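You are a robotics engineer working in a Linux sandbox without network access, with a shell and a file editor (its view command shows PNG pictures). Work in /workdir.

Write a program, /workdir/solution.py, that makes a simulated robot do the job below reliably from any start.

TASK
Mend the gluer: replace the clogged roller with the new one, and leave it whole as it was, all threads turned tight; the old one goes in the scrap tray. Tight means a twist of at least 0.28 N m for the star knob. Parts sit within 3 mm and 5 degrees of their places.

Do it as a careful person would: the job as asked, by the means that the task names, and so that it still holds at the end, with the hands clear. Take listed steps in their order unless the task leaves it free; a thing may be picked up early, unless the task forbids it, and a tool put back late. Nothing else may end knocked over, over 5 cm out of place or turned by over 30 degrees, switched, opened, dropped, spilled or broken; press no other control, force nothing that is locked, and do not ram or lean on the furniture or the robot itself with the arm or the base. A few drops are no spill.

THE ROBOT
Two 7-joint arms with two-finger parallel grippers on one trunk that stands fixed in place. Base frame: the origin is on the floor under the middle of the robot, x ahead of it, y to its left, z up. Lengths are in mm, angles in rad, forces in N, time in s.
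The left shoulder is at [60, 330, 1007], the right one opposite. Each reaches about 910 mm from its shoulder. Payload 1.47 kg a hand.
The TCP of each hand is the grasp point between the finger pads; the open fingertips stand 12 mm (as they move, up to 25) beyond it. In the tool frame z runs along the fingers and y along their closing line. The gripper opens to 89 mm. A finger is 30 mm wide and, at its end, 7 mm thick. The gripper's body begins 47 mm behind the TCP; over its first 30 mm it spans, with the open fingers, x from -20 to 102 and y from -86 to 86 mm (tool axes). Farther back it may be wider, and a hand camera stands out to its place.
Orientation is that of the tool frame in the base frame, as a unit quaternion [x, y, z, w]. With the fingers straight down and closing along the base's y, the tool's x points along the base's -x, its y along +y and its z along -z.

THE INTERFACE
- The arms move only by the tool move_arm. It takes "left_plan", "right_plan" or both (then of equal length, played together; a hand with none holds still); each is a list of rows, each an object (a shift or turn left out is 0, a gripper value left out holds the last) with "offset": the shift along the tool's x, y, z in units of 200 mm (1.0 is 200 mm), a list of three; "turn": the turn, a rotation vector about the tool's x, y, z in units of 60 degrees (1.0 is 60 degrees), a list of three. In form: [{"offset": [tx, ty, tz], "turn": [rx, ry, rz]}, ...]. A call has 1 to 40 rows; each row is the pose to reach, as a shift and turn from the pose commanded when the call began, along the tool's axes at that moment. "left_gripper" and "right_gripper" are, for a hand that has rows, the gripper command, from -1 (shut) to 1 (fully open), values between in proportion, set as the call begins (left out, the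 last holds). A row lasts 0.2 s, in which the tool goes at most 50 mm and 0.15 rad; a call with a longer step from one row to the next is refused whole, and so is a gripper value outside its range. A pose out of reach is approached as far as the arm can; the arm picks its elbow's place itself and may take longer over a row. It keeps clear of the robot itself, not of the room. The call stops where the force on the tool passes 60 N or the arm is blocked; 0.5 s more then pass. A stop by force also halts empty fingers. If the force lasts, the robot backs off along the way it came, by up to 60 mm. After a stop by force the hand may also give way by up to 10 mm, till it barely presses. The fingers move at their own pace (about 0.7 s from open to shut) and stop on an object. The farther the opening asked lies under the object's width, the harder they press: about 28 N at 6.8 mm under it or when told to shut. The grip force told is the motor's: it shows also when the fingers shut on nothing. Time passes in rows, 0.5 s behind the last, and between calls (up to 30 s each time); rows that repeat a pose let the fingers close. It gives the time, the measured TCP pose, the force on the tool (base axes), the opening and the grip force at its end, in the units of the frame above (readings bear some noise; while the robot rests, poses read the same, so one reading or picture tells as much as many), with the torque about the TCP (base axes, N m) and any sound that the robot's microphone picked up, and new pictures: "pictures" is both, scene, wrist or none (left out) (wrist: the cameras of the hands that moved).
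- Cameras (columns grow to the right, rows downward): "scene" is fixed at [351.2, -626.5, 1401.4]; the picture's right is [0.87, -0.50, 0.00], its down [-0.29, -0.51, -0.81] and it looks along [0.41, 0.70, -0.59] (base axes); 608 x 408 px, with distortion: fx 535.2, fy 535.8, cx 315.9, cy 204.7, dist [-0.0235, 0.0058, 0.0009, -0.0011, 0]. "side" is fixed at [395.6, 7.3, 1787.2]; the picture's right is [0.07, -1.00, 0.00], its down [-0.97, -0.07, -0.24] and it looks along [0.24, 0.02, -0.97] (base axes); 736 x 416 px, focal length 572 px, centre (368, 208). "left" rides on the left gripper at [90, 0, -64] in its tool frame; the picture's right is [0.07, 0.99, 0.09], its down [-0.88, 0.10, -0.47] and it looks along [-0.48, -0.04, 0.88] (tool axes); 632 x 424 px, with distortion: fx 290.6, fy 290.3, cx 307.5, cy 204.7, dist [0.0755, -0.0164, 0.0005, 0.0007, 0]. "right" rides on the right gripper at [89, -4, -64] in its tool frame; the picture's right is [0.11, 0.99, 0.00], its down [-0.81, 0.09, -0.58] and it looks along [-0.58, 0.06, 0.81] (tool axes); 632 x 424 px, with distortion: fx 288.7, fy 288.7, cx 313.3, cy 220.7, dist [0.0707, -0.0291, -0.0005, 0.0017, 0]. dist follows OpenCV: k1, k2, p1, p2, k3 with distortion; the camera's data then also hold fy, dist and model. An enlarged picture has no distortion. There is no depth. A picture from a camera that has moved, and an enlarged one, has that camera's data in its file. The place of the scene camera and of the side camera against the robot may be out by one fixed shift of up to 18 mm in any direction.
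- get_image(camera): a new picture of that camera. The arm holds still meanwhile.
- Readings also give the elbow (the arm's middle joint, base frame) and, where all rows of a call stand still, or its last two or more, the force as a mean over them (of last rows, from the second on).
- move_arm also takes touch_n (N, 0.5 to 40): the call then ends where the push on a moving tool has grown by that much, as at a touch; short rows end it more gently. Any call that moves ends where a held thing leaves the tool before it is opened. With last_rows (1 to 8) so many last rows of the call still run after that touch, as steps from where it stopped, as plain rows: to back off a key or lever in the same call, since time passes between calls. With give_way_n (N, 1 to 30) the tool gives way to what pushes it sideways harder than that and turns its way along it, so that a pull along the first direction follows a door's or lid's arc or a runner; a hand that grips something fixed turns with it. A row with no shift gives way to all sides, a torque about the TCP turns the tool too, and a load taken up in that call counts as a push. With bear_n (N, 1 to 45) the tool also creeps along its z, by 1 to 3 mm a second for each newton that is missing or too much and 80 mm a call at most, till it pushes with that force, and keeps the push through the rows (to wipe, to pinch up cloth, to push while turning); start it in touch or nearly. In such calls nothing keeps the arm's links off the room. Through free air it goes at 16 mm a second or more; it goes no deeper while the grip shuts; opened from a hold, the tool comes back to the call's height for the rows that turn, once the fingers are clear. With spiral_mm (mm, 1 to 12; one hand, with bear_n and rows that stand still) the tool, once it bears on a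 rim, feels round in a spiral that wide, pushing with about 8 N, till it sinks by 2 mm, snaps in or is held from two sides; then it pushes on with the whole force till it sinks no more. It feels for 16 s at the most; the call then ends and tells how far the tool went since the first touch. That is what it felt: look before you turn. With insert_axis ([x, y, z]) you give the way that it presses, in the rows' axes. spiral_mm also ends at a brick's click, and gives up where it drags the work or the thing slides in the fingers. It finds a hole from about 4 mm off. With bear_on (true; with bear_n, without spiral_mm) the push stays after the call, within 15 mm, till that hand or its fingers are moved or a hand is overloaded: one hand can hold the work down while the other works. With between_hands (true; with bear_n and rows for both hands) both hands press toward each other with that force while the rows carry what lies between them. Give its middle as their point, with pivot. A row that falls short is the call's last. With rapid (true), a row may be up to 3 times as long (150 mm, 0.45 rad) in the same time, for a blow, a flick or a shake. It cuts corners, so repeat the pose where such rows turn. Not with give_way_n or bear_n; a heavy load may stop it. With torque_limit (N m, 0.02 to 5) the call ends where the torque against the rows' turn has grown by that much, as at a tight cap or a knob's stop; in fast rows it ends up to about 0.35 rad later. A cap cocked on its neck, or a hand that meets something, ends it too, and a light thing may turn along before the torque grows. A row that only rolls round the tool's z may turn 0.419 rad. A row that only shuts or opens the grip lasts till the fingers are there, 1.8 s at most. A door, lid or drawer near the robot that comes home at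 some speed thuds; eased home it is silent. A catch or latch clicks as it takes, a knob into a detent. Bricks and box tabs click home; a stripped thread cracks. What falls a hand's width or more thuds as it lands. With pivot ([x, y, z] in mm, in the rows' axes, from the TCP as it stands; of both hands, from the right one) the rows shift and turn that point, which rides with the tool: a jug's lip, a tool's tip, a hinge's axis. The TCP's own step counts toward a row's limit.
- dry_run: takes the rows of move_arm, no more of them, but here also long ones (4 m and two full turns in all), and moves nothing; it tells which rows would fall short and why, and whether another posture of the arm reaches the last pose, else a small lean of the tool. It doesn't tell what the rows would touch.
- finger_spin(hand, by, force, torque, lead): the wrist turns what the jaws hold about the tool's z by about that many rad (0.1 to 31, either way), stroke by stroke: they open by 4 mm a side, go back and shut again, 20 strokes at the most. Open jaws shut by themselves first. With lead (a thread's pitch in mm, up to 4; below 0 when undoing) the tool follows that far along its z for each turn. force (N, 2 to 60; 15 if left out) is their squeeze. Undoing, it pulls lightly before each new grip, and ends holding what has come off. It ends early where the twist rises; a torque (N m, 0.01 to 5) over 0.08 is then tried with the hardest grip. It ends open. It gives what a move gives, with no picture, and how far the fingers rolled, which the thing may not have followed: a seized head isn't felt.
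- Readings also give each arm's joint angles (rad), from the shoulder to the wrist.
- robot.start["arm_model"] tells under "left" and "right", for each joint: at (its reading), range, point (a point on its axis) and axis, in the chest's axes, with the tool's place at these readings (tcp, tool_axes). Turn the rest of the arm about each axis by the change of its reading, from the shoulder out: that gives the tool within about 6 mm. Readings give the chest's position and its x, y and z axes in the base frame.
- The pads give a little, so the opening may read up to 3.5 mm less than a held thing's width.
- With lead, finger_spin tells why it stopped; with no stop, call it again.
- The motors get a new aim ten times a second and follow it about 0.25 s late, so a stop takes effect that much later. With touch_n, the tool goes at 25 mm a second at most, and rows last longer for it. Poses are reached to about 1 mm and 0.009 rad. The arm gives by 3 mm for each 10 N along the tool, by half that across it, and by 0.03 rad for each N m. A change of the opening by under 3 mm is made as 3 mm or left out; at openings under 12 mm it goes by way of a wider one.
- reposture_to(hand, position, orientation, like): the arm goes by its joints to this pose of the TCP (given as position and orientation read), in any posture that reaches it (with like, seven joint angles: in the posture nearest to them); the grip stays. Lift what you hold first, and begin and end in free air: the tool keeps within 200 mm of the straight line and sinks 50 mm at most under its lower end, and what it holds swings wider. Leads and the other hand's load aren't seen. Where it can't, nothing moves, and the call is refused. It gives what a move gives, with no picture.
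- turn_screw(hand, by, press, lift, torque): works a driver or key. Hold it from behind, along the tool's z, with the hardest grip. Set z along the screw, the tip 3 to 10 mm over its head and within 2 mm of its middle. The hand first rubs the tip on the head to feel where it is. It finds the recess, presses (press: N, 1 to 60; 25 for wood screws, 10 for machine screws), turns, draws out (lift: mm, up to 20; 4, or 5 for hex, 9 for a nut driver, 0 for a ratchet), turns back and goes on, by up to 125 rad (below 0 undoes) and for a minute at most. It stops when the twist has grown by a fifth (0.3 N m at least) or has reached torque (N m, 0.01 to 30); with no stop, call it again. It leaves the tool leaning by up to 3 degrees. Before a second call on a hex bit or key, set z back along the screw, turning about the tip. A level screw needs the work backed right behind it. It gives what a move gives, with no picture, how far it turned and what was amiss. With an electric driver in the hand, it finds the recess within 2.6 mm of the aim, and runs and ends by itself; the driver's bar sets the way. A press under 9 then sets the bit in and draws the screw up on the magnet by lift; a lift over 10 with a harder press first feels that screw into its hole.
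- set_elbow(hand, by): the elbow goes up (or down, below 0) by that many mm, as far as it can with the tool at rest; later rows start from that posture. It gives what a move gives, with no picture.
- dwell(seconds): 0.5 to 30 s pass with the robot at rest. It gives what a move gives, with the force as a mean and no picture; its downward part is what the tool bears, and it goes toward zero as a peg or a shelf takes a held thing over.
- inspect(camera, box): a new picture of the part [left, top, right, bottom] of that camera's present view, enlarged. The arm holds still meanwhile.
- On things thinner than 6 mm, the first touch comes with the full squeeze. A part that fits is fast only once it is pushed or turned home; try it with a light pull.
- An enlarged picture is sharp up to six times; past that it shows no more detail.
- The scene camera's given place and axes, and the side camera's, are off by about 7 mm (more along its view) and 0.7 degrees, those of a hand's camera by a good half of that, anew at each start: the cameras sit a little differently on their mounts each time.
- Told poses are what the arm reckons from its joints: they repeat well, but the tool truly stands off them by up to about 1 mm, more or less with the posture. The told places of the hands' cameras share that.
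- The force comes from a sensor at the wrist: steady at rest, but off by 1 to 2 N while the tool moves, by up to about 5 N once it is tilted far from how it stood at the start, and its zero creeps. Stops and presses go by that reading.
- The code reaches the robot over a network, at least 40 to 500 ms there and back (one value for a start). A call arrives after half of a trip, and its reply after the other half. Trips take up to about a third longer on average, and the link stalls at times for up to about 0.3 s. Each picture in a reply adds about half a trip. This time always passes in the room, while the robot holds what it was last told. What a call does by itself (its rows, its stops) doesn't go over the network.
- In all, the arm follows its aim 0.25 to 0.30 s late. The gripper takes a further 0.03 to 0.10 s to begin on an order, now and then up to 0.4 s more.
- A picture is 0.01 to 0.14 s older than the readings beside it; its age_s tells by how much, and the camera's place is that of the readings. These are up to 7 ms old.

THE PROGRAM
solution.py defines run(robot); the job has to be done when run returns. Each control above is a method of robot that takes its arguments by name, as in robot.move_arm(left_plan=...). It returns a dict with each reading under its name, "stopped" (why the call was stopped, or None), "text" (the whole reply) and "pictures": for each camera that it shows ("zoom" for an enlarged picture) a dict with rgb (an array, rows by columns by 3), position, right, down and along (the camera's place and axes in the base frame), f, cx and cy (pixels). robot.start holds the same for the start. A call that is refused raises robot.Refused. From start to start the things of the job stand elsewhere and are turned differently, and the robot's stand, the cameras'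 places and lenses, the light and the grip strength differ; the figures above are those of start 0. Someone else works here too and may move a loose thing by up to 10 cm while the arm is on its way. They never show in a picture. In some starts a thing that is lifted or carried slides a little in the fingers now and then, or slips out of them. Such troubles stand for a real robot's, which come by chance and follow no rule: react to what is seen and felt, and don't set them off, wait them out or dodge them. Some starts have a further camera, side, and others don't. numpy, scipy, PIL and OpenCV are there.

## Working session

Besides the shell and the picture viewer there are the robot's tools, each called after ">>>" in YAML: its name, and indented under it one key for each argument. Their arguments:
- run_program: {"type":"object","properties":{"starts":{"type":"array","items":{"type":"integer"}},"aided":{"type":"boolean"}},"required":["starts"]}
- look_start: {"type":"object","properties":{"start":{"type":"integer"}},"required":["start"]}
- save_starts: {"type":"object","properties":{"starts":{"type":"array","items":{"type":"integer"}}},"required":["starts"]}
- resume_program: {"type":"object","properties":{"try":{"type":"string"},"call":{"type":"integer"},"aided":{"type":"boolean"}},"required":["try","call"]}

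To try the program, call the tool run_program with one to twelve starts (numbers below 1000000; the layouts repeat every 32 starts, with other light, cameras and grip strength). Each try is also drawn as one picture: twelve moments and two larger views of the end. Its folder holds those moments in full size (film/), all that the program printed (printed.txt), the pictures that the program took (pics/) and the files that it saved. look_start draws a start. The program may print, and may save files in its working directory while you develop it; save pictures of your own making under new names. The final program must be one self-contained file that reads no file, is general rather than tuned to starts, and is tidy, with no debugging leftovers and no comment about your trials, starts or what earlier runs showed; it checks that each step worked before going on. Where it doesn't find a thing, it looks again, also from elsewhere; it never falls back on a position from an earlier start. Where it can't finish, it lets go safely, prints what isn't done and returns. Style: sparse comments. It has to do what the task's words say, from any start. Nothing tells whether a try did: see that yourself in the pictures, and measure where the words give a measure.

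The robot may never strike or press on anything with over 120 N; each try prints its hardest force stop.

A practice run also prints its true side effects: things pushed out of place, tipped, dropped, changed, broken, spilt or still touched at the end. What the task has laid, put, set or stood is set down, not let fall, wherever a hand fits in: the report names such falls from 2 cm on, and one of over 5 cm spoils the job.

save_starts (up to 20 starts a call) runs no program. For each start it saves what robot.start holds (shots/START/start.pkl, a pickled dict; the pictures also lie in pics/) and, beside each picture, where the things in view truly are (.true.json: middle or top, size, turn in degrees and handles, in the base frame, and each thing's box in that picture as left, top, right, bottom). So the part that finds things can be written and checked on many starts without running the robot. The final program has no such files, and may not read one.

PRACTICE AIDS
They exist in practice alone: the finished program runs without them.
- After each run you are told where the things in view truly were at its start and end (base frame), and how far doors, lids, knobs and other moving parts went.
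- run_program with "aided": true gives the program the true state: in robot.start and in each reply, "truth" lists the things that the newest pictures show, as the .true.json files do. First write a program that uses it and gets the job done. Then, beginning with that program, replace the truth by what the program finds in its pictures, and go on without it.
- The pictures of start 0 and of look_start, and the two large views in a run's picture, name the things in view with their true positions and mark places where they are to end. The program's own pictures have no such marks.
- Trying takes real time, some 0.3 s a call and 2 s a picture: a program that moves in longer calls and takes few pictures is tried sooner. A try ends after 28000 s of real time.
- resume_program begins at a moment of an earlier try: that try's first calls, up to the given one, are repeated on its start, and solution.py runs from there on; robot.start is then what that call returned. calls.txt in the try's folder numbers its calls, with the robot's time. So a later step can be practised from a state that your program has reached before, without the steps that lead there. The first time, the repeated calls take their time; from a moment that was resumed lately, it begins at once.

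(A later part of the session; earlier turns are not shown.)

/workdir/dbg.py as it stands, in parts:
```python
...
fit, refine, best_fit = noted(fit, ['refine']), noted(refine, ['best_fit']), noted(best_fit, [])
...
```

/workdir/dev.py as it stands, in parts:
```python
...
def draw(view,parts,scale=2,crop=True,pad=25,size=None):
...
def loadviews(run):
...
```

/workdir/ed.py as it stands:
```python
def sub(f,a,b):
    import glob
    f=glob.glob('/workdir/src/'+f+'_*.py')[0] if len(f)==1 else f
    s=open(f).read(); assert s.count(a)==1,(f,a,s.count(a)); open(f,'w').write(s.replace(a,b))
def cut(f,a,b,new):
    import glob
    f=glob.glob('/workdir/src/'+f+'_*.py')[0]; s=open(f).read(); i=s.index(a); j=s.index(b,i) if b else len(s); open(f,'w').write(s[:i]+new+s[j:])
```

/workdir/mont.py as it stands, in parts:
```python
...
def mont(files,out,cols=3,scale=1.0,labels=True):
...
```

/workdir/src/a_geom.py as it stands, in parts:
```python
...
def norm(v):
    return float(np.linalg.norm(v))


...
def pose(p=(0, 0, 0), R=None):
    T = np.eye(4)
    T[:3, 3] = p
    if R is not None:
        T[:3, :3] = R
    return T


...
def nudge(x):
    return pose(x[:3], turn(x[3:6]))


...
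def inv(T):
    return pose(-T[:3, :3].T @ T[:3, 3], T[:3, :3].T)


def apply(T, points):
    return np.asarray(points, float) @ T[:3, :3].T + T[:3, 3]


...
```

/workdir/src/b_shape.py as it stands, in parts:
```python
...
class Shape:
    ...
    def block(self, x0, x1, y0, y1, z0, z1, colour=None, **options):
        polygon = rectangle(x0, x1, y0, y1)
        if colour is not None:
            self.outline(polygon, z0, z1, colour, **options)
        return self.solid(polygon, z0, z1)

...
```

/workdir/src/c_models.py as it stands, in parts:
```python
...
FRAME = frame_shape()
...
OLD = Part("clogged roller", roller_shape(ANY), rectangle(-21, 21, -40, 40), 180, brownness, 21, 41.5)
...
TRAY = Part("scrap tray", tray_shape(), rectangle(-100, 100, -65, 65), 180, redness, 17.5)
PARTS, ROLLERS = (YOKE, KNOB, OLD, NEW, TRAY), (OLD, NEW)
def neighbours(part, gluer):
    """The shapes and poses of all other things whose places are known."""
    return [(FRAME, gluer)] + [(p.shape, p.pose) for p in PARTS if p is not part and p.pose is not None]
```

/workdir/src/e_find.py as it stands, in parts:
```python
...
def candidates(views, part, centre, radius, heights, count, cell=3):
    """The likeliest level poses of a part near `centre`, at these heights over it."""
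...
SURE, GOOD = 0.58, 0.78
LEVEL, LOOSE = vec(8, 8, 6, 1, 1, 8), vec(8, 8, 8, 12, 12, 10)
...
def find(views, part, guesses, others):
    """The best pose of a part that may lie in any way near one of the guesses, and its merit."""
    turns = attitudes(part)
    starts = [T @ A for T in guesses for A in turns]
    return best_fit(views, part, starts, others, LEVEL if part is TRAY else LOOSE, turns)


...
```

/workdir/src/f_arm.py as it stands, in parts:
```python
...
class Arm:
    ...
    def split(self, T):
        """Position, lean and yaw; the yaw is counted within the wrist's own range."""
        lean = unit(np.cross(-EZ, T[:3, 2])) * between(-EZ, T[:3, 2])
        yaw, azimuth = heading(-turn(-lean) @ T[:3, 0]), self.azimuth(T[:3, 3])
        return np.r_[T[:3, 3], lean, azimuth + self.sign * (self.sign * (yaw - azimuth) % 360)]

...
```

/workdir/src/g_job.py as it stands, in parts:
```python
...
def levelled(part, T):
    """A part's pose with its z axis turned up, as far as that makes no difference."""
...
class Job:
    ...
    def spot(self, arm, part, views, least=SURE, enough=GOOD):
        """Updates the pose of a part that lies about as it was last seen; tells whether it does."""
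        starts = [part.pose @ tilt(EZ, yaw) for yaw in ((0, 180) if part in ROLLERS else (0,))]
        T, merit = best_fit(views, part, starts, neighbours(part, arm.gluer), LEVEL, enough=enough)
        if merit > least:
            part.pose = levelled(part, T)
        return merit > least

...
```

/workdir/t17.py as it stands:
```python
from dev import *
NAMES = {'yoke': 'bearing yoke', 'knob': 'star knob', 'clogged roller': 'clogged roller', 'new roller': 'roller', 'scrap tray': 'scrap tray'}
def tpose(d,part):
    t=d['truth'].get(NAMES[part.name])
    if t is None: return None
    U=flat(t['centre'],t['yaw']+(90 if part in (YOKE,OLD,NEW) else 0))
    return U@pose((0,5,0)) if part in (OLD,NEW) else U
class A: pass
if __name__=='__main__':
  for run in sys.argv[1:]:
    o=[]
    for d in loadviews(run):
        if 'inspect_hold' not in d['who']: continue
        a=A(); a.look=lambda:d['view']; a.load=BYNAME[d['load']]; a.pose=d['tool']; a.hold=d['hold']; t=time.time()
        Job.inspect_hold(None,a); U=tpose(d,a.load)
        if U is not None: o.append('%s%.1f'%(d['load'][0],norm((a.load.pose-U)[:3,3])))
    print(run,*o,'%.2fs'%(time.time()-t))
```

>>> run_program:
  starts: [0,1,2,3,4,5,6,7,9,10,11,12]
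  aided: true

```text
start 0: the program ran to its end; ended at 1003 s after 393 calls; force stops 0; side effects: none; picture: runs/026_start0/film.png
truly, at the start (base frame, mm): roller middle [696.0, -246.0, 768.0], turned -38.0 degrees; bearing yoke middle [635.0, 66.0, 822.0], turned -94.0 degrees; star knob middle [677.0, 63.0, 845.0], turned -130.0 degrees; clogged roller middle [614.0, 63.0, 806.0], turned -94.0 degrees; cem scrap top [660.0, 324.0, 744.0], turned -105.0 degrees; scrap tray middle [660.0, 324.0, 758.0], turned -105.0 degrees
truly, at the end (base frame, mm): roller middle [615.0, 62.0, 806.0], turned -94.0 degrees; bearing yoke middle [635.0, 66.0, 822.0], turned -94.0 degrees; star knob middle [677.0, 63.0, 844.0], turned -169.0 degrees; clogged roller middle [656.0, 340.0, 764.0], turned -105.0 degrees; cem scrap top [658.0, 346.0, 744.0], turned -105.0 degrees; scrap tray middle [658.0, 346.0, 758.0], turned -105.0 degrees; roller cradle middle [690.0, -246.0, 758.0], turned -95.0 degrees
The yoke slipped out of the fingers.
The yoke slipped out of the fingers.
The knob is tight at 0.99 N m.
The gluer is mended.

start 1: the program ran to its end; ended at 1028 s after 423 calls; force stops 0; side effects: cem knob on the floor; picture: runs/026_start1/film.png
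truly, at the start (base frame, mm): roller middle [620.0, -176.0, 772.0], turned -57.0 degrees; bearing yoke middle [632.0, 93.0, 822.0], turned -91.0 degrees; star knob middle [674.0, 93.0, 844.0], turned -91.0 degrees; clogged roller middle [611.0, 88.0, 806.0], turned -91.0 degrees; cem scrap top [698.0, 393.0, 744.0], turned -99.0 degrees; roller cradle middle [621.0, -175.0, 758.0], turned -58.0 degrees
truly, at the end (base frame, mm): roller middle [610.0, 88.0, 806.0], turned -91.0 degrees; bearing yoke middle [632.0, 93.0, 822.0], turned -91.0 degrees; star knob middle [1246.0, 1181.0, 17.0], turned 162.0 degrees; clogged roller middle [697.0, 388.0, 765.0], turned -99.0 degrees; cem scrap top [698.0, 393.0, 744.0], turned -99.0 degrees; scrap tray middle [698.0, 393.0, 758.0], turned -99.0 degrees; roller cradle middle [623.0, -180.0, 758.0], turned -59.0 degrees
The knob slipped out of the fingers.
The clogged roller slipped out of the fingers.
The new roller slipped out of the fingers.
The yoke slipped out of the fingers.
The knob slipped out of the fingers.
Stopped: the knob is out of reach. Not done: turn the knob tight, check the gluer.

start 2: the program ran to its end; ended at 821 s after 352 calls; force stops 0; side effects: none; picture: runs/026_start2/film.png
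truly, at the start (base frame, mm): roller middle [702.0, -299.0, 769.0], turned -137.0 degrees; bearing yoke middle [655.0, 69.0, 823.0], turned -88.0 degrees; star knob middle [697.0, 71.0, 845.0], turned -88.0 degrees; clogged roller middle [635.0, 64.0, 807.0], turned -88.0 degrees; cem scrap top [662.0, 371.0, 745.0], turned -94.0 degrees; roller cradle middle [709.0, -292.0, 759.0], turned -36.0 degrees
truly, at the end (base frame, mm): roller middle [702.0, -299.0, 769.0], turned -137.0 degrees; bearing yoke middle [642.0, 609.0, 749.0], turned -30.0 degrees; star knob middle [607.0, 218.0, 755.0], turned -165.0 degrees; clogged roller middle [634.0, 64.0, 807.0], turned -88.0 degrees; cem scrap top [663.0, 371.0, 745.0], turned -94.0 degrees; scrap tray middle [663.0, 371.0, 759.0], turned -94.0 degrees; roller cradle middle [709.0, -292.0, 759.0], turned -36.0 degrees
The knob slipped out of the fingers.
The knob slipped out of the fingers.
Stopped: the clogged roller could not be laid in the tray. Not done: scrap the clogged roller, fit the new roller, put the yoke back, turn the knob tight, check the gluer.
While withdrawing: there is no free place for the clogged roller.

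start 3: the program ran to its end; ended at 1341 s after 514 calls; force stops 0; side effects: none; picture: runs/026_start3/film.png
truly, at the start (base frame, mm): roller middle [744.0, -255.0, 768.0], turned -138.0 degrees; bearing yoke middle [652.0, -1.0, 818.0], turned -86.0 degrees; star knob middle [694.0, 2.0, 841.0], turned -175.0 degrees; clogged roller middle [631.0, -7.0, 802.0], turned -86.0 degrees; cem scrap top [635.0, 266.0, 740.0], turned -121.0 degrees
truly, at the end (base frame, mm): roller middle [632.0, -8.0, 802.0], turned -87.0 degrees; bearing yoke middle [652.0, -1.0, 818.0], turned -86.0 degrees; star knob middle [828.0, 447.0, 755.0], turned 67.0 degrees; clogged roller middle [632.0, 259.0, 761.0], turned -121.0 degrees; cem scrap top [635.0, 266.0, 740.0], turned -121.0 degrees; scrap tray middle [635.0, 266.0, 753.0], turned -121.0 degrees; roller cradle middle [744.0, -255.0, 754.0], turned -138.0 degrees
The knob slipped out of the fingers.
The yoke slipped out of the fingers.
The knob slipped out of the fingers.
Stopped: there is no free place for the knob. Not done: turn the knob tight, check the gluer.
While withdrawing: there is no free place for the knob.

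start 4: the program ran to its end; ended at 826 s after 328 calls; force stops 0; side effects: none; picture: runs/026_start4/film.png
truly, at the start (base frame, mm): roller middle [742.0, -137.0, 768.0], turned -60.0 degrees; bearing yoke middle [620.0, 174.0, 818.0], turned -84.0 degrees; star knob middle [662.0, 179.0, 840.0], turned -84.0 degrees; clogged roller middle [600.0, 167.0, 802.0], turned -84.0 degrees; cem scrap top [600.0, 486.0, 740.0], turned -91.0 degrees; scrap tray middle [600.0, 486.0, 754.0], turned -91.0 degrees
truly, at the end (base frame, mm): roller middle [600.0, 167.0, 802.0], turned -84.0 degrees; bearing yoke middle [610.0, 489.0, 770.0], turned -85.0 degrees; star knob middle [724.0, 323.0, 750.0], turned -165.0 degrees; clogged roller middle [608.0, 464.0, 760.0], turned -85.0 degrees; cem scrap top [610.0, 467.0, 740.0], turned -89.0 degrees; scrap tray middle [610.0, 467.0, 754.0], turned -89.0 degrees
The knob slipped out of the fingers.
The yoke slipped out of the fingers.
The clogged roller slipped out of the fingers.
The yoke slipped out of the fingers.
Stopped: the left arm was stopped on its way (stopped in row 2 (left hand): the held thing left the tool; the commanded pose is now the measured one). Not done: put the yoke back, turn the knob tight, check the gluer.

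start 5: the program ran to its end; ended at 1100 s after 401 calls; force stops 0; side effects: cem scrap tipped; cem scrap on the floor; picture: runs/026_start5/film.png
truly, at the start (base frame, mm): roller middle [760.0, -207.0, 771.0], turned 48.0 degrees; bearing yoke middle [647.0, 83.0, 825.0], turned -87.0 degrees; star knob middle [689.0, 86.0, 847.0], turned 11.0 degrees; clogged roller middle [627.0, 77.0, 809.0], turned -87.0 degrees; cem scrap top [741.0, 303.0, 747.0], turned -62.0 degrees
truly, at the end (base frame, mm): roller middle [760.0, -207.0, 771.0], turned 48.0 degrees; bearing yoke middle [611.0, 488.0, 751.0], turned -76.0 degrees; star knob middle [602.0, 262.0, 757.0], turned 82.0 degrees; clogged roller middle [642.0, 322.0, 764.0], turned 112.0 degrees
The knob slipped out of the fingers.
The clogged roller slipped out of the fingers.
Stopped: the scrap tray is not in sight. Not done: scrap the clogged roller, fit the new roller, put the yoke back, turn the knob tight, check the gluer.
While withdrawing: the clogged roller slipped out of the fingers.

start 6: the program ran to its end; ended at 986 s after 425 calls; force stops 0; side effects: none; picture: runs/026_start6/film.png
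truly, at the start (base frame, mm): roller middle [627.0, -195.0, 768.0], turned -170.0 degrees; bearing yoke middle [645.0, 143.0, 821.0], turned -87.0 degrees; star knob middle [687.0, 145.0, 845.0], turned 77.0 degrees; clogged roller middle [624.0, 137.0, 805.0], turned -87.0 degrees; cem scrap top [664.0, 374.0, 743.0], turned -69.0 degrees; roller cradle middle [649.0, -199.0, 757.0], turned -104.0 degrees
truly, at the end (base frame, mm): roller middle [625.0, 137.0, 805.0], turned -87.0 degrees; bearing yoke middle [646.0, 142.0, 821.0], turned -87.0 degrees; star knob middle [687.0, 145.0, 843.0], turned 75.0 degrees; clogged roller middle [673.0, 348.0, 764.0], turned -69.0 degrees; cem scrap top [664.0, 372.0, 743.0], turned -69.0 degrees; scrap tray middle [664.0, 372.0, 757.0], turned -69.0 degrees; roller cradle middle [649.0, -199.0, 757.0], turned -104.0 degrees
The yoke slipped out of the fingers.
The knob slipped out of the fingers.
The knob is tight at 0.63 N m.
The gluer is mended.

start 7: the program ran to its end; ended at 1177 s after 458 calls; force stops 0; side effects: none; picture: runs/026_start7/film.png
truly, at the start (base frame, mm): roller middle [582.0, -174.0, 769.0], turned 154.0 degrees; bearing yoke middle [638.0, 108.0, 823.0], turned -93.0 degrees; star knob middle [680.0, 106.0, 846.0], turned -138.0 degrees; clogged roller middle [617.0, 104.0, 807.0], turned -93.0 degrees; cem scrap top [667.0, 398.0, 745.0], turned -85.0 degrees; scrap tray middle [667.0, 398.0, 758.0], turned -85.0 degrees; roller cradle middle [587.0, -183.0, 759.0], turned -61.0 degrees
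truly, at the end (base frame, mm): roller middle [618.0, 104.0, 806.0], turned -93.0 degrees; bearing yoke middle [639.0, 108.0, 823.0], turned -93.0 degrees; star knob middle [680.0, 106.0, 845.0], turned -157.0 degrees; clogged roller middle [668.0, 394.0, 766.0], turned -85.0 degrees; cem scrap top [667.0, 399.0, 745.0], turned -85.0 degrees; scrap tray middle [667.0, 399.0, 758.0], turned -85.0 degrees; roller cradle middle [587.0, -184.0, 759.0], turned -61.0 degrees
The knob slipped out of the fingers.
The yoke slipped out of the fingers.
The new roller slipped out of the fingers.
The yoke slipped out of the fingers.
The knob is tight at 0.43 N m.
The gluer is mended.

start 9: the program ran to its end; ended at 1038 s after 439 calls; force stops 0; side effects: none; picture: runs/026_start9/film.png
truly, at the start (base frame, mm): roller middle [659.0, -281.0, 763.0], turned -147.0 degrees; bearing yoke middle [627.0, -23.0, 817.0], turned -95.0 degrees; star knob middle [668.0, -27.0, 840.0], turned -125.0 degrees; clogged roller middle [605.0, -26.0, 801.0], turned -95.0 degrees; cem scrap top [683.0, 249.0, 739.0], turned -128.0 degrees; roller cradle middle [641.0, -286.0, 753.0], turned -82.0 degrees; scrap tray middle [683.0, 249.0, 752.0], turned -128.0 degrees
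truly, at the end (base frame, mm): roller middle [605.0, -25.0, 801.0], turned -96.0 degrees; bearing yoke middle [627.0, -23.0, 817.0], turned -96.0 degrees; star knob middle [668.0, -27.0, 839.0], turned 44.0 degrees; clogged roller middle [683.0, 246.0, 760.0], turned -128.0 degrees; cem scrap top [683.0, 251.0, 739.0], turned -128.0 degrees; roller cradle middle [649.0, -289.0, 753.0], turned -82.0 degrees; scrap tray middle [683.0, 251.0, 752.0], turned -128.0 degrees
The knob slipped out of the fingers.
The clogged roller slipped out of the fingers.
The knob slipped out of the fingers.
The knob is tight at 0.55 N m.
The gluer is mended.

start 10: the program ran to its end; ended at 1007 s after 416 calls; force stops 0; side effects: none; picture: runs/026_start10/film.png
truly, at the start (base frame, mm): roller middle [768.0, -181.0, 775.0], turned 9.0 degrees; bearing yoke middle [637.0, 92.0, 829.0], turned -88.0 degrees; star knob middle [679.0, 93.0, 852.0], turned 142.0 degrees; clogged roller middle [617.0, 86.0, 813.0], turned -88.0 degrees; cem scrap top [603.0, 342.0, 751.0], turned -100.0 degrees; scrap tray middle [603.0, 342.0, 765.0], turned -100.0 degrees
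truly, at the end (base frame, mm): roller middle [617.0, 87.0, 813.0], turned -88.0 degrees; bearing yoke middle [638.0, 91.0, 829.0], turned -88.0 degrees; star knob middle [679.0, 93.0, 851.0], turned -100.0 degrees; clogged roller middle [598.0, 328.0, 772.0], turned -100.0 degrees; cem scrap top [603.0, 342.0, 751.0], turned -100.0 degrees; scrap tray middle [603.0, 342.0, 765.0], turned -100.0 degrees
The yoke slipped out of the fingers.
The yoke slipped out of the fingers.
The yoke slipped out of the fingers.
The knob is tight at 0.48 N m.
The gluer is mended.

start 11: the program ran to its end; ended at 576 s after 238 calls; force stops 0; side effects: none; picture: runs/026_start11/film.png
truly, at the start (base frame, mm): roller middle [663.0, -267.0, 764.0], turned 160.0 degrees; bearing yoke middle [637.0, 63.0, 818.0], turned -90.0 degrees; star knob middle [679.0, 63.0, 840.0], turned -90.0 degrees; clogged roller middle [616.0, 58.0, 802.0], turned -90.0 degrees; cem scrap top [647.0, 279.0, 740.0], turned -88.0 degrees; scrap tray middle [647.0, 279.0, 754.0], turned -88.0 degrees
truly, at the end (base frame, mm): roller middle [613.0, -282.0, 761.0], turned 130.0 degrees; bearing yoke middle [656.0, 513.0, 744.0], turned -46.0 degrees; star knob middle [610.0, 454.0, 750.0], turned -15.0 degrees; clogged roller middle [646.0, 282.0, 760.0], turned -88.0 degrees; cem scrap top [646.0, 287.0, 740.0], turned -88.0 degrees; scrap tray middle [646.0, 287.0, 754.0], turned -88.0 degrees; roller cradle middle [670.0, -294.0, 754.0], turned -109.0 degrees
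The clogged roller slipped out of the fingers.
Stopped: row 1 steps farther than a row can; nothing moved. Not done: fit the new roller, put the yoke back, turn the knob tight, check the gluer.
While withdrawing: the new roller slipped out of the fingers.

start 12: the program ran to its end; ended at 1139 s after 479 calls; force stops 0; side effects: none; picture: runs/026_start12/film.png
truly, at the start (base frame, mm): roller middle [722.0, -222.0, 761.0], turned -160.0 degrees; bearing yoke middle [628.0, 57.0, 815.0], turned -87.0 degrees; star knob middle [670.0, 59.0, 839.0], turned -118.0 degrees; clogged roller middle [607.0, 51.0, 799.0], turned -87.0 degrees; cem scrap top [636.0, 320.0, 737.0], turned -63.0 degrees; scrap tray middle [636.0, 320.0, 750.0], turned -63.0 degrees; roller cradle middle [725.0, -236.0, 751.0], turned -37.0 degrees
truly, at the end (base frame, mm): roller middle [607.0, 52.0, 799.0], turned -87.0 degrees; bearing yoke middle [628.0, 57.0, 815.0], turned -87.0 degrees; star knob middle [670.0, 59.0, 837.0], turned -50.0 degrees; clogged roller middle [639.0, 318.0, 757.0], turned -63.0 degrees; cem scrap top [637.0, 322.0, 737.0], turned -63.0 degrees; scrap tray middle [637.0, 322.0, 750.0], turned -63.0 degrees; roller cradle middle [726.0, -236.0, 751.0], turned -37.0 degrees
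The knob slipped out of the fingers.
The yoke slipped out of the fingers.
The yoke slipped out of the fingers.
The yoke slipped out of the fingers.
The knob is tight at 0.51 N m.
The gluer is mended.
```

```bash
cd /workdir && cat > E <<'E'
#!/bin/bash
# E run [from] [to]: only the events
./L $1 "${2:-prepare}" "$3" | awk '/^ *[0-9]+ /{n=$1; if (/left the tool|out of reach|blocked|heard/ || (/TOUCH/ && /lower<(pick|inspect)/)) print substr($0,1,150); next} {print n, $0}' | sed -E 's/at \[[^]]*\] //; s/ cpu [0-9]\.[0-9]//; s/ age 0//; s/ >>//; s/clogged roller/old/; s/new roller/new/; s/\(array\(//; s/np.float32//; s/inspect_hold/insp/; s/scrap tray/tray/; s/\[([01]\.[0-9]+), [01]\.[0-9]+, .*/[\1]/; s/([0-9][0-9])\.[0-9]?([], ])/\1\2/g; s/ ,/,/g' | grep -v -E "${X:-turn_knob|pick .* True}" | cut -c1-${W:-170}
E
./E 026_start2 '===== scrap' | head -40; echo; ./E 026_start11 '===== fit_new'; ./L 026_start11 '===== fit_new' | tail -22 | cut -c1-150
```

```text
 ===== scrap_old_roller after call 262
  grasp old [0., 0., 12]), 'rel 0 lean 0 aside 0 clash 0 strain -0')
266  spot old True yaw 2.1 tilt 1.7 ERR [-0.8 0.1 0.4] 0.1 (tilt 0) [0.62]
272  insp old hold [0. -0.2 11] yaw -3.1 tilt 0.7 ERR [-0.2 0.4 1.1] 0.9 (tilt 2) [0.77]
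272  spot tray True yaw 85 tilt 0.0 ERR [-2.2 -17 -1.3] -0.2 (tilt 0) [0.61]
274  insp old hold [0.2 -0.5 11] yaw -4.1 tilt 0.6 ERR [-0.5 0.7 0.8] 0.9 (tilt 1) [0.83]
274  spot tray True yaw 85 tilt 0.0 ERR [-3.7 -36 -1.2] -0.2 (tilt 0) [0.6]
276  insp old hold [0.4 -0.4 11] yaw -4.0 tilt 0.3 ERR [-0.1 0.9 1.7] 1.0 (tilt 0) [0.75]
276  spot tray True yaw 85 tilt 0.0 ERR [-3.7 -43 -1.2] -0.2 (tilt 0) [1.0]
279  insp old hold [0.3 -0.1 11] yaw -4.4 tilt 0.5 ERR [-0.6 0.4 1.4] 0.6 (tilt 1) [0.73]
282  insp old hold [-0. -0.1 11] yaw -4.4 tilt 0.5 ERR [-0.1 0.9 1.3] 0.6 (tilt 1) [0.78]
282  spot tray True yaw 85 tilt 0.0 ERR [-4.4 -50 -1.4] -0.1 (tilt 0) [0.96]
285  insp old hold [-0.1 -0.3 11] yaw -4.3 tilt 0.4 ERR [-0.8 0.1 1.] 0.7 (tilt 1) [0.77]
288  insp old hold [0.4 -0.3 11] yaw -3.8 tilt 0.5 ERR [0.2 0.7 1.2] 0.2 (tilt 1) [0.78]
288  spot tray True yaw 86 tilt 0.0 ERR [-5.8 -68 -1.5] -0.0 (tilt 0) [0.6]
290  insp old hold [0.5 -0.5 11] yaw -4.0 tilt 0.8 ERR [-0.6 0.9 0.7] 1.0 (tilt 0) [0.81]
290  spot tray True yaw 86 tilt 0.0 ERR [-6.2 -76 -1.4] -0.0 (tilt 0) [0.85]
293  insp old hold [0.3 -0.3 12] yaw -4.1 tilt 0.6 ERR [-0.4 0.6 0.6] -0.1 (tilt 1) [0.78]
294  place old None
294  place old None
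301  place old [-36, 720, -61]), (10.0))
304  insp old hold [-0.3 -0.1 14] yaw -120 tilt 1.1 ERR [0.5 0.4 -0.2] 0.6 (tilt 4) [0.76]
308  place old None
308  place old None
308  place old None
308  place old [-36, 720, -61]), (10.0))
310  insp old hold [-0.5 0. 13] yaw -119 tilt 1.8 ERR [0.3 -0.1 0.2] 0.6 (tilt 4) [0.76]
314  place old None
314  place old None
314  place old None
314  place old [-36, 720, -61]), (10.0))
316  insp old hold [-0.6 -0.1 16] yaw -120 tilt 1.7 ERR [0.3 -0.4 0.1] 0.4 (tilt 9) [0.71]
320  place old None
320  place old None
320  place old None
320  place old [-36, 720, -61]), (10.0))
322  insp old hold [-0.5 -0.3 16] yaw -119 tilt 1.1 ERR [0.7 -0.1 -0.6] 0.2 (tilt 11) [0.74]
326  place old None
326  place old None
326  place old None

 ===== fit_new_roller after call 221
  grasp new [0., 0., 12]), 'rel 0 lean 0 aside 0 clash 0 strain 2')
225  spot new True yaw -111 tilt 0.1 ERR [-0. 0. 0.5] -1.0 (tilt 15) [0.87]
230  INJECT drop new [25 -286 -14]
232  place new [-45, -510, -61]), (30.0))
233 570 r carry<park<withdraw [2.2 -328 -2.8] r78 l0 s507 w 0.0 f [0.3 0.3 -0.5] tq -0.03 0.03 0.01 stopped in row 6 (right): the held thing left 
237 calls 237 pictures 46 sim 576 real 607
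 >> grasp new roller (array([0. , 0. , 12.8]), 'rel 0 lean 0 aside 0 clash 0 strain 2') cpu 0.2
222 551.2 l travel<retire<use [-50.5 496.5 139.9] r50 l0 s531 w 88.8 f [0.6 -0.2 0.3] tq 0.05 0.15 0.03
223 553.6 r travel<pick<fetch [32.3 -332. 35.1] r27 l0 s543 w 88.8 f [0.3 0.1 -0.2] tq -0.04 0.03 0.02
224 555.0 r travel<pick<fetch [31.5 -331.7 14.5] r27 l0 s537 w 57.0 f [0.2 0.4 -0.1] tq -0.06 0.01 0.01
225 555.8 r look<pick<fetch [31.6 -331.7 14.5] r27 l0 s538 w 57.0 f [0.2 0.3 -0.1] tq -0.02 0.02 0.01
 >> spot new roller True at [667.7 -268.7 764.5] yaw -111.0 tilt 0.1 ERR [-0. 0. 0.5] -1.0 (tilt 15 age 0) [0.87] cpu 0.1
226 556.7 r travel<pick<fetch [33. -330.8 -3.] r27 l0 s538 w 57.0 f [0.5 0.5 0.] tq -0.06 0.07 0.01
227 560.5 r lower<pick<fetch [33.2 -331.1 -42.5] r27 l0 s536 w 57.0 f [0.3 0.1 -0.2] tq 0.00 0.03 0.01
228 561.4 r look<pick<fetch [33.2 -331.1 -42.4] r27 l0 s535 w 57.0 f [0.1 0.2 -0.2] tq -0.01 0.01 0.01
229 563.3 r shut<close_on<pick [33.1 -331.5 -42.4] r27 l0 s535 w 40.7 f [0.3 0.2 0.1] tq -0.08 -0.02 0.00
 >> pick new roller True [0.87, 0.88] cpu 0.4
230 565.6 r carry<insert<put_back [25.4 -286.7 -2.5] r66 l0 s535 w 40.7 f [0.1 0. -3.5] tq -0.01 -0.01 0.00
 >> INJECT drop new roller [25.4 -286.5 -14.5]
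231 566.8 r carry<insert<put_back [20.9 -257.9 -2.] r90 l0 s538 w 49.2 f [0.3 0.2 -0.3] tq -0.03 0.03 0.01
232 568.5 r carry<insert<put_back [20.5 -257.4 -1.] r89 l0 s537 w 46.2 f [-0.4 1.5 1.4] tq 0.04 0.00 0.02
 >> place new roller (array([-45., -510., -61.]), np.float32(30.0)) cpu 0.1
233 570.4 r carry<park<withdraw [2.2 -328.6 -2.8] r78 l0 s507 w 0.0 f [0.3 0.3 -0.5] tq -0.03 0.03 0.01 stopped in row 6 (right): the held thing left 
234 572.0 r release<withdraw [2. -328.2 -2.4] r78 l0 s507 w 55.1 f [0.3 0.3 -0.2] tq -0.03 0.07 0.01
235 572.9 r travel<retire<withdraw [1.7 -328.6 34.7] r78 l0 s512 w 55.1 f [0.2 0.3 -0.4] tq -0.03 0.02 0.01
236 575.1 r travel<retire<withdraw [-52.4 -622.6 139.9] r78 l0 s532 w 55.1 f [0.5 0.1 -0.3] tq 0.01 0.05 -0.01
237 576.3 l release<withdraw [-50.8 496.5 140.2] r50 l0 s531 w 88.8 f [0.2 -0.1 -0.] tq 0.02 0.08 0.02
calls 237 pictures 46 sim 576.3 real 607
```

```bash
cd /workdir && cat > t25.py <<'E'
from t17 import *
ims=[]
for a in sys.argv[2:]:
    run,ns=a.split(':'); V={d['n']:d for d in loadviews(run)}
    for n in map(int,ns.split(',')):
        d=V[n]; part=[p for p in PARTS if p.name[0]==sys.argv[1]][0]
        im=draw(d['view'],[(part.shape,d['poses'][part.name])],1,False); cv2.putText(im,'%s %d %s'%(run,n,d['who']),(3,14),0,.45,(0,255,255)); ims.append(im)
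mont(ims,'v/a.png',3,.7)
E
python3 t25.py s 026_start2:272,276,279; ./E 026_start5 '===== scrap' | head -40
```

```text
 ===== scrap_old_roller after call 321
  grasp old [0., 0., 12]), 'rel 0 lean 0 aside 0 clash 0 strain -0')
325  spot old True yaw 4.4 tilt 0.2 ERR [0.9 0.4 -0.2] 1.4 (tilt 0) [0.75]
330  INJECT drop old [17 61 49]
341  spot tray False yaw 119 tilt 0.0 ERR [-22 -28 2.4] -12 (tilt 0) [0.71]
344  search old yaw 40 tilt 0.5 ERR [-0.4 2. 0.8] 1.3 (tilt 135) G [108 133 -62] [0.71]
344  grasp old [-5., 0., 12]), 'rel 0 lean 0 aside -5 clash 0 strain 61')
348  spot old True yaw 40 tilt 0.2 ERR [0.7 0.3 0.6] 1.3 (tilt 135) [0.78]
350 937 l lower<pick<fetch [106 129 -25] r319 l0 s617 w 57 f [0.9 -0.4 2.3] tq 0.06 0.05 0.00 TOUCH
351  grasp old [-5., 0., 12]), 'rel 0 lean 0 aside 5 clash 0 strain 62')
356  spot old True yaw 40 tilt 0.1 ERR [0.7 0.7 0.3] 1.3 (tilt 135) [0.73]
358 956 l lower<pick<fetch [106 129 -25] r140 l0 s618 w 57 f [1. 0. 1.6] tq -0.03 0.13 0.01 TOUCH
359  grasp old [-0., 22, 12]), 'rel 0 lean 0 aside 0 clash 0 strain 60')
364  spot old True yaw 40 tilt 0.6 ERR [1. 0.6 1.] 1.3 (tilt 135) [0.72]
370  insp old hold [-20 -1.1 11] yaw 31 tilt 2.4 ERR [0.7 1.2 2.3] 1.0 (tilt 135) [0.74]
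370  spot tray False yaw 119 tilt 0.0 ERR [-37 -102 -48] -0.3 (tilt 1) [0.0]
388  place old [102, 522, -61]), (31.968998))
391  insp old hold [-21 -1.2 12] yaw 165 tilt 1.2 ERR [-0.2 0.5 2.1] 1.1 (tilt 135) [0.74]
391  place old [116, 477, -61]), (20.984499))
393  insp old hold [-21 -1.1 12] yaw 180 tilt 2.1 ERR [-0. -0.2 1.8] 2.0 (tilt 135) [0.73]
393  place old [-11, 180, -61]), (10.0))
396 1090 l lower<insp<park [-2. 188 -1.3] r122 l1 s505 w 47 f [-2. 5.9 -1.9] tq 0.10 0.02 -0.68 TOUCH
400 1098 l travel<retire<withdraw [-31 479 140] r122 l0 s535 w 57 f [0.9 0.2 1.5] tq -0.02 0.13 0.00 heard: thud
401 calls 401 pictures 105 sim 1100 real 1193
```

View /workdir/v/a.png

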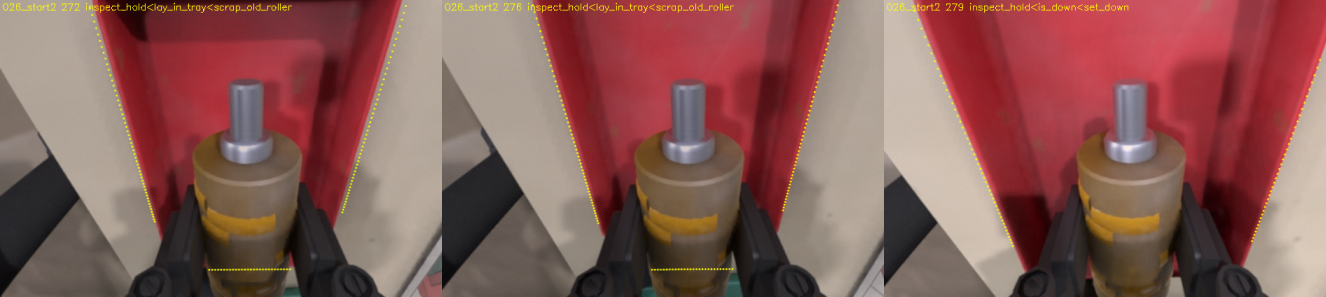

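```bash
cd /workdir && grep -h -A1 'shut<close_on' runs/02[2-6]_*/log.txt | awk '/shut<close_on/{for(i=1;i<=NF;i++) if($i=="w") w=$(i+1); next} /pick/{print $3, int(w*2+0.5)/2}' | sort | uniq -c | awk '{printf "%s:%s x%s  ", $2,$3,$1}'; echo; cat > t26.py <<'E'
from t17 import *
import re
for run in sorted(glob.glob('runs/02[46]_*')):
    V=loadviews(run[5:]); o=[]; ring=[]
    for d in V:
        U=tpose(d,TRAY)
        for p in PARTS: p.pose=d['poses'][p.name]
        if d['who'].startswith('inspect_hold<lay_in') and U is not None:
            v=d['view']; v.masks=v.masks+[(OLD.envelope,d['tool']@d['hold'])]; OLD.pose=d['tool']@d['hold']
            x,share=fit([v],lambda x:[(TRAY.shape,U@nudge(x))],LEVEL,(12,8,5,4,3,2.5),neighbours(TRAY,d['G']))
            T,m=refine([v],TRAY,U,neighbours(TRAY,d['G'])); o.append('%d:%.2f/%.2f %.0f'%(d['n'],share,m,norm((T-U)[:3,3])))
    print(run[5:],*o,sep=' | ')
E
OMP_NUM_THREADS=1 python3 t26.py
```

```text
clogged:40.5 x5  clogged:41 x2  clogged:41.5 x4  clogged:42 x6  clogged:42.5 x3  clogged:43.5 x1  knob:21 x6  knob:22 x4  knob:39 x16  knob:39.5 x8  knob:42.5 x2  knob:43.5 x4  knob:44 x7  l:34 x17  l:34.5 x5  l:39 x6  l:39.5 x8  l:40 x3  l:40.5 x1  l:41 x4  l:42 x11  l:42.5 x4  l:43 x1  new:40.5 x5  new:41 x6  new:41.5 x2  new:42 x3  r:34 x9  r:34.5 x1  r:39 x3  r:40.5 x12  r:41 x4  r:41.5 x2  r:50.5 x11  yoke:34 x27  yoke:34.5 x17  
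024_start29
024_start30 | 436:1.00/0.41 2
024_start31 | 225:1.00/0.99 2 | 246:1.00/0.30 1 | 248:1.00/0.30 1 | 250:1.00/0.30 1 | 253:0.81/0.81 3 | 257:1.00/0.30 1
024_start8
026_start0 | 185:1.00/1.00 1
026_start1 | 279:0.00/0.00 0 | 299:1.00/1.00 1
026_start10 | 190:1.00/0.30 0
026_start11 | 207:1.00/1.00 1
026_start12 | 255:0.89/0.89 1
026_start2 | 272:1.00/0.30 1 | 274:1.00/0.30 2 | 276:1.00/0.30 2 | 282:1.00/0.30 2 | 288:1.00/0.30 2 | 290:1.00/0.64 2
026_start3 | 232:1.00/1.00 0
026_start4 | 278:1.00/0.93 0
026_start5 | 370:0.27/0.08 0
026_start6 | 158:1.00/0.30 1 | 160:1.00/0.30 1
026_start7 | 247:0.92/0.92 1
026_start9 | 226:1.00/1.00 1
```

```bash
cd /workdir && python3 - <<'E'
from ed import sub, cut
sub('c', "shape.block(-95, 95, 61, 64, -17, 17).block(-95, 95, -64, -61, -17, 17)", "shape.block(-95, 95, 60, 64, -17, 17).block(-95, 95, -64, -60, -17, 17)")
sub('c', "shape.block(-97, 97, -62, 62, -17, -14)", "shape.block(-97, 97, -62, 62, -18, -14)")
E
OMP_NUM_THREADS=1 python3 t26.py | tr '\n' ' ' | sed 's/0[0-9][0-9]_start//g'; echo
cat > t27.py <<'E'
from t17 import *
for run in sorted(glob.glob('runs/02[46]_*')):
    V=loadviews(run[5:]); o=[]; rings=[]
    for d in V:
        if d['who'].startswith('ring<search') and 'prepare' not in d['who'] and not d['load']:
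            c=apply(d['tool'],(0,0,220))
            if abs(apply(inv(d['G']),c)[2]+82)>12: continue
            if rings and norm(rings[-1][0]-c)<15 and d['n']-rings[-1][1][-1]['n']<5: rings[-1][1].append(d)
            else: rings.append((c,[d]))
    for c,ds in rings:
        U=next((tpose(d,TRAY) for d in ds if tpose(d,TRAY) is not None),None)
        if U is None: continue
        for p in PARTS: p.pose=ds[0]['poses'][p.name]
        views=[d['view'] for d in ds]; others=[(FRAME,ds[0]['G'])]; dist=norm((c-TRAY.pose[:3,3])[:2])
        T,m=refine(views,TRAY,TRAY.pose,others); s='%d d%.0f %.2f e%.0f'%(ds[-1]['n'],dist,m,norm((T-U)[:3,3]))
        if m<GOOD:
            T,m=find(views,TRAY,[TRAY.pose,*candidates(views,TRAY,TRAY.pose[:3,3],110,(0,),2)],others); s+=' -> %.2f e%.0f'%(m,norm((T-U)[:3,3]) if T is not None else -1)
            o.append(s)
        elif norm((T-U)[:3,3])>6: o.append(s)
    print(run[5:],len(rings),*o,sep=' | ')
E
OMP_NUM_THREADS=1 python3 t27.py
```

```text
29 30 | 436:1.00/1.00 2 31 | 225:1.00/0.82 2 | 246:1.00/0.63 1 | 248:1.00/0.69 1 | 250:1.00/0.69 1 | 253:0.81/0.61 3 | 257:1.00/0.63 1 8 0 | 185:1.00/1.00 1 1 | 279:0.00/0.00 0 | 299:1.00/1.00 1 10 | 190:1.00/1.00 0 11 | 207:1.00/1.00 1 12 | 255:0.89/0.89 1 2 | 272:1.00/0.96 1 | 274:1.00/0.96 2 | 276:1.00/0.96 2 | 282:1.00/0.96 2 | 288:1.00/0.96 2 | 290:1.00/0.96 2 3 | 232:1.00/1.00 0 4 | 278:1.00/1.00 0 5 | 370:0.27/0.27 0 6 | 158:1.00/0.89 1 | 160:1.00/1.00 1 7 | 247:0.92/0.92 1 9 | 226:1.00/1.00 1 
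024_start29 | 2
024_start30 | 14 | 180 d543 0.64 e7 -> 0.82 e13 | 219 d590 0.58 e49 -> 0.77 e48 | 281 d182 0.26 e63 -> 0.87 e4 | 571 d151 0.78 e2 -> 0.78 e2
024_start31 | 9 | 236 d21 0.45 e44 -> 0.85 e1 | 327 d670 0.27 e5 -> 0.31 e24 | 348 d671 0.29 e5 -> 0.36 e19 | 385 d770 0.00 e3 -> 0.00 e-1
024_start8 | 8 | 380 d368 0.50 e6 -> 0.85 e3 | 414 d642 -0.59 e6 -> 0.00 e-1
026_start0 | 3 | 160 d179 0.50 e19 -> 0.91 e3
026_start1 | 10 | 334 d506 0.50 e7 -> 0.51 e7 | 370 d138 0.75 e3 -> 0.78 e3
026_start10 | 4
026_start11 | 2 | 186 d34 0.76 e3 -> 0.79 e3
026_start12 | 6 | 164 d550 0.27 e5 -> 0.44 e14
026_start2 | 4
026_start3 | 7 | 150 d114 0.74 e1 -> 0.81 e4 | 183 d217 0.72 e3 -> 0.75 e3 | 393 d180 0.74 e2 -> 0.80 e3
026_start4 | 5 | 190 d641 0.41 e5 -> 0.43 e19
026_start5 | 6 | 156 d167 0.67 e5 -> 0.73 e5 | 188 d146 0.71 e5 -> 0.75 e5 | 234 d137 0.73 e5 -> 0.74 e5 | 266 d140 0.70 e5 -> 0.74 e5 | 284 d141 0.68 e5 -> 0.69 e5 | 341 d136 0.23 e43 -> 0.68 e5
026_start6 | 4 | 174 d1 0.62 e21 -> 0.99 e1
026_start7 | 6 | 281 d516 0.83 e14
026_start9 | 5 | 149 d374 0.68 e6 -> 0.82 e6 | 207 d53 0.76 e1 -> 0.79 e1 | 298 d580 0.36 e1 -> 0.40 e10
```

```bash
cd /workdir && python3 - <<'E'
from ed import sub, cut
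sub('g', """            if part is not TRAY and TRAY.pose is not None:
                self.spot(arm, TRAY, views, least=GOOD)
""", """            if part is not TRAY and TRAY.pose is not None and norm(TRAY.pose[:3, 3] - centre) < 300:
                self.follow_tray(arm, views)
""")
sub('g', "def spot(self, arm, part, views, least=SURE, enough=GOOD):", "def spot(self, arm, part, views, enough=GOOD):")
sub('g', """        if merit > least:
            part.pose = levelled(part, T)
        return merit > least
""", '''        if merit > SURE:
            part.pose = levelled(part, T)
        return merit > SURE

    def follow_tray(self, arm, views):
        """The tray is light, so a falling part may have shifted it."""
        guesses = [TRAY.pose, *candidates(views, TRAY, TRAY.pose[:3, 3], 110, (0,), 2)]
        T, merit = find(views, TRAY, guesses, [(FRAME, arm.gluer)])
        if merit > SURE:
            TRAY.pose = levelled(TRAY, T)
''')
E
./E 026_start1 '===== knob_on' | head -30; echo;  ./E 026_start3 '===== knob_on' | grep -v None | head -30; echo; ./E 026_start4 '===== yoke_on' | head -30
```

```text
 ===== knob_on after call 389
  grasp knob [0., 0., 17]), 'rel 0 lean 0 aside 0 clash 0 strain -2')
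394  spot knob True yaw 45 tilt 0.3 ERR [-0.3 -0.3 0.3] 0.3 (tilt 0) [0.84]
399  INJECT drop knob [-9.8 106 27]
401 955 l carry<start_thread<knob_on [-0.1 85 50] r143 l0 s527 w 0.0 f [-0.2 -0.2 0.1] tq 0.01 0.01 -0.01 heard: thud, thud, thud
410  spot tray True yaw 81 tilt 0.0 ERR [-3.6 0.8 1.3] 0.8 (tilt 0) [0.93]
419  spot tray False yaw 81 tilt 0.0 ERR [-3.6 0.8 1.3] 0.8 (tilt 0 age 9) [0.6]
419  search knob yaw 12 tilt 14 ERR [-359 -1264 789] -29 (tilt 56) G [254 -176 -15] [0.93]
419  grasp knob None
419  pick knob False []
419  grasp knob None
419  pick knob False []
419  grasp knob None
419  pick knob False []
423 calls 423 pictures 102 sim 1027 real 1040

 ===== knob_on after call 318
  grasp knob [-0.7, -1.2, 16]), 'rel 8 lean 8 aside 0 clash 0 strain 9')
323  spot knob True yaw 15 tilt 0.2 ERR [0. -0.6 -0.6] -0.0 (tilt 0) [0.94]
328  INJECT drop knob [92 137 -20]
339  spot tray True yaw 59 tilt 0.0 ERR [-1.1 -1.5 2.9] 0.4 (tilt 0) [0.85]
348  search knob yaw -17 tilt 179 ERR [-0.2 -0.2 0.7] 0.5 (tilt 180) G [128 180 -67] [0.85]
348  grasp knob [-3.1, 5.3, -31]), 'rel 145 lean 35 aside 0 clash 0 strain 110')
352  spot knob True yaw -17 tilt 179 ERR [0.5 -0.5 -0.3] 0.2 (tilt 180) [0.93]
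356  place knob [124, 433, -61]), (35.968998))
359  insp knob hold [13 -0.1 28] yaw 57 tilt 85 ERR [0.4 0.4 0.4] -4.9 (tilt 85) [0.97]
373  spot tray True yaw 59 tilt 0.0 ERR [1.5 0. 3.2] 0.2 (tilt 0) [0.86]
381  search knob yaw 63 tilt 90 ERR [-0.1 0.4 0.2] 0.6 (tilt 90) G [130 442 -63] [0.86]
381  grasp knob [2.3, 10, 7.9]), 'rel 85 lean 16 aside -5 clash 8 strain 81')
384  spot knob False yaw 63 tilt 90 ERR [-77 2.4 0.2] -2.4 (tilt 90) [0.0]
393  spot tray True yaw 59 tilt 0.0 ERR [1.6 -0.2 2.9] 0.1 (tilt 0) [0.84]
402  search knob yaw 66 tilt 89 ERR [0.8 0.2 0.3] 0.2 (tilt 90) G [207 434 -62] [0.84]
402  grasp knob [-0., 20, -22]), 'rel 110 lean 21 aside 0 clash 0 strain 23')
405  spot knob True yaw 66 tilt 89 ERR [0.2 0.1 -0.7] 0.7 (tilt 90) [0.87]
514 calls 514 pictures 153 sim 1341 real 1529

 ===== yoke_on after call 308
  grasp yoke [42, 0., 18]), 'rel 0 lean 0 aside 0 clash 0 strain 0')
315  spot yoke True yaw 0.0 tilt 0.2 ERR [0.1 -0.3 0.6] 0.0 (tilt 0) [0.98]
320  INJECT drop yoke [1.7 334 -15]
323 819 l yoke_on [43 279 53] r81 l0 s522 w 0.0 f [0.1 0. 0.] tq 0.00 0.02 -0.02 stopped in row 2 (left): the held thing left the tool; the com
328 calls 328 pictures 74 sim 825 real 818
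```

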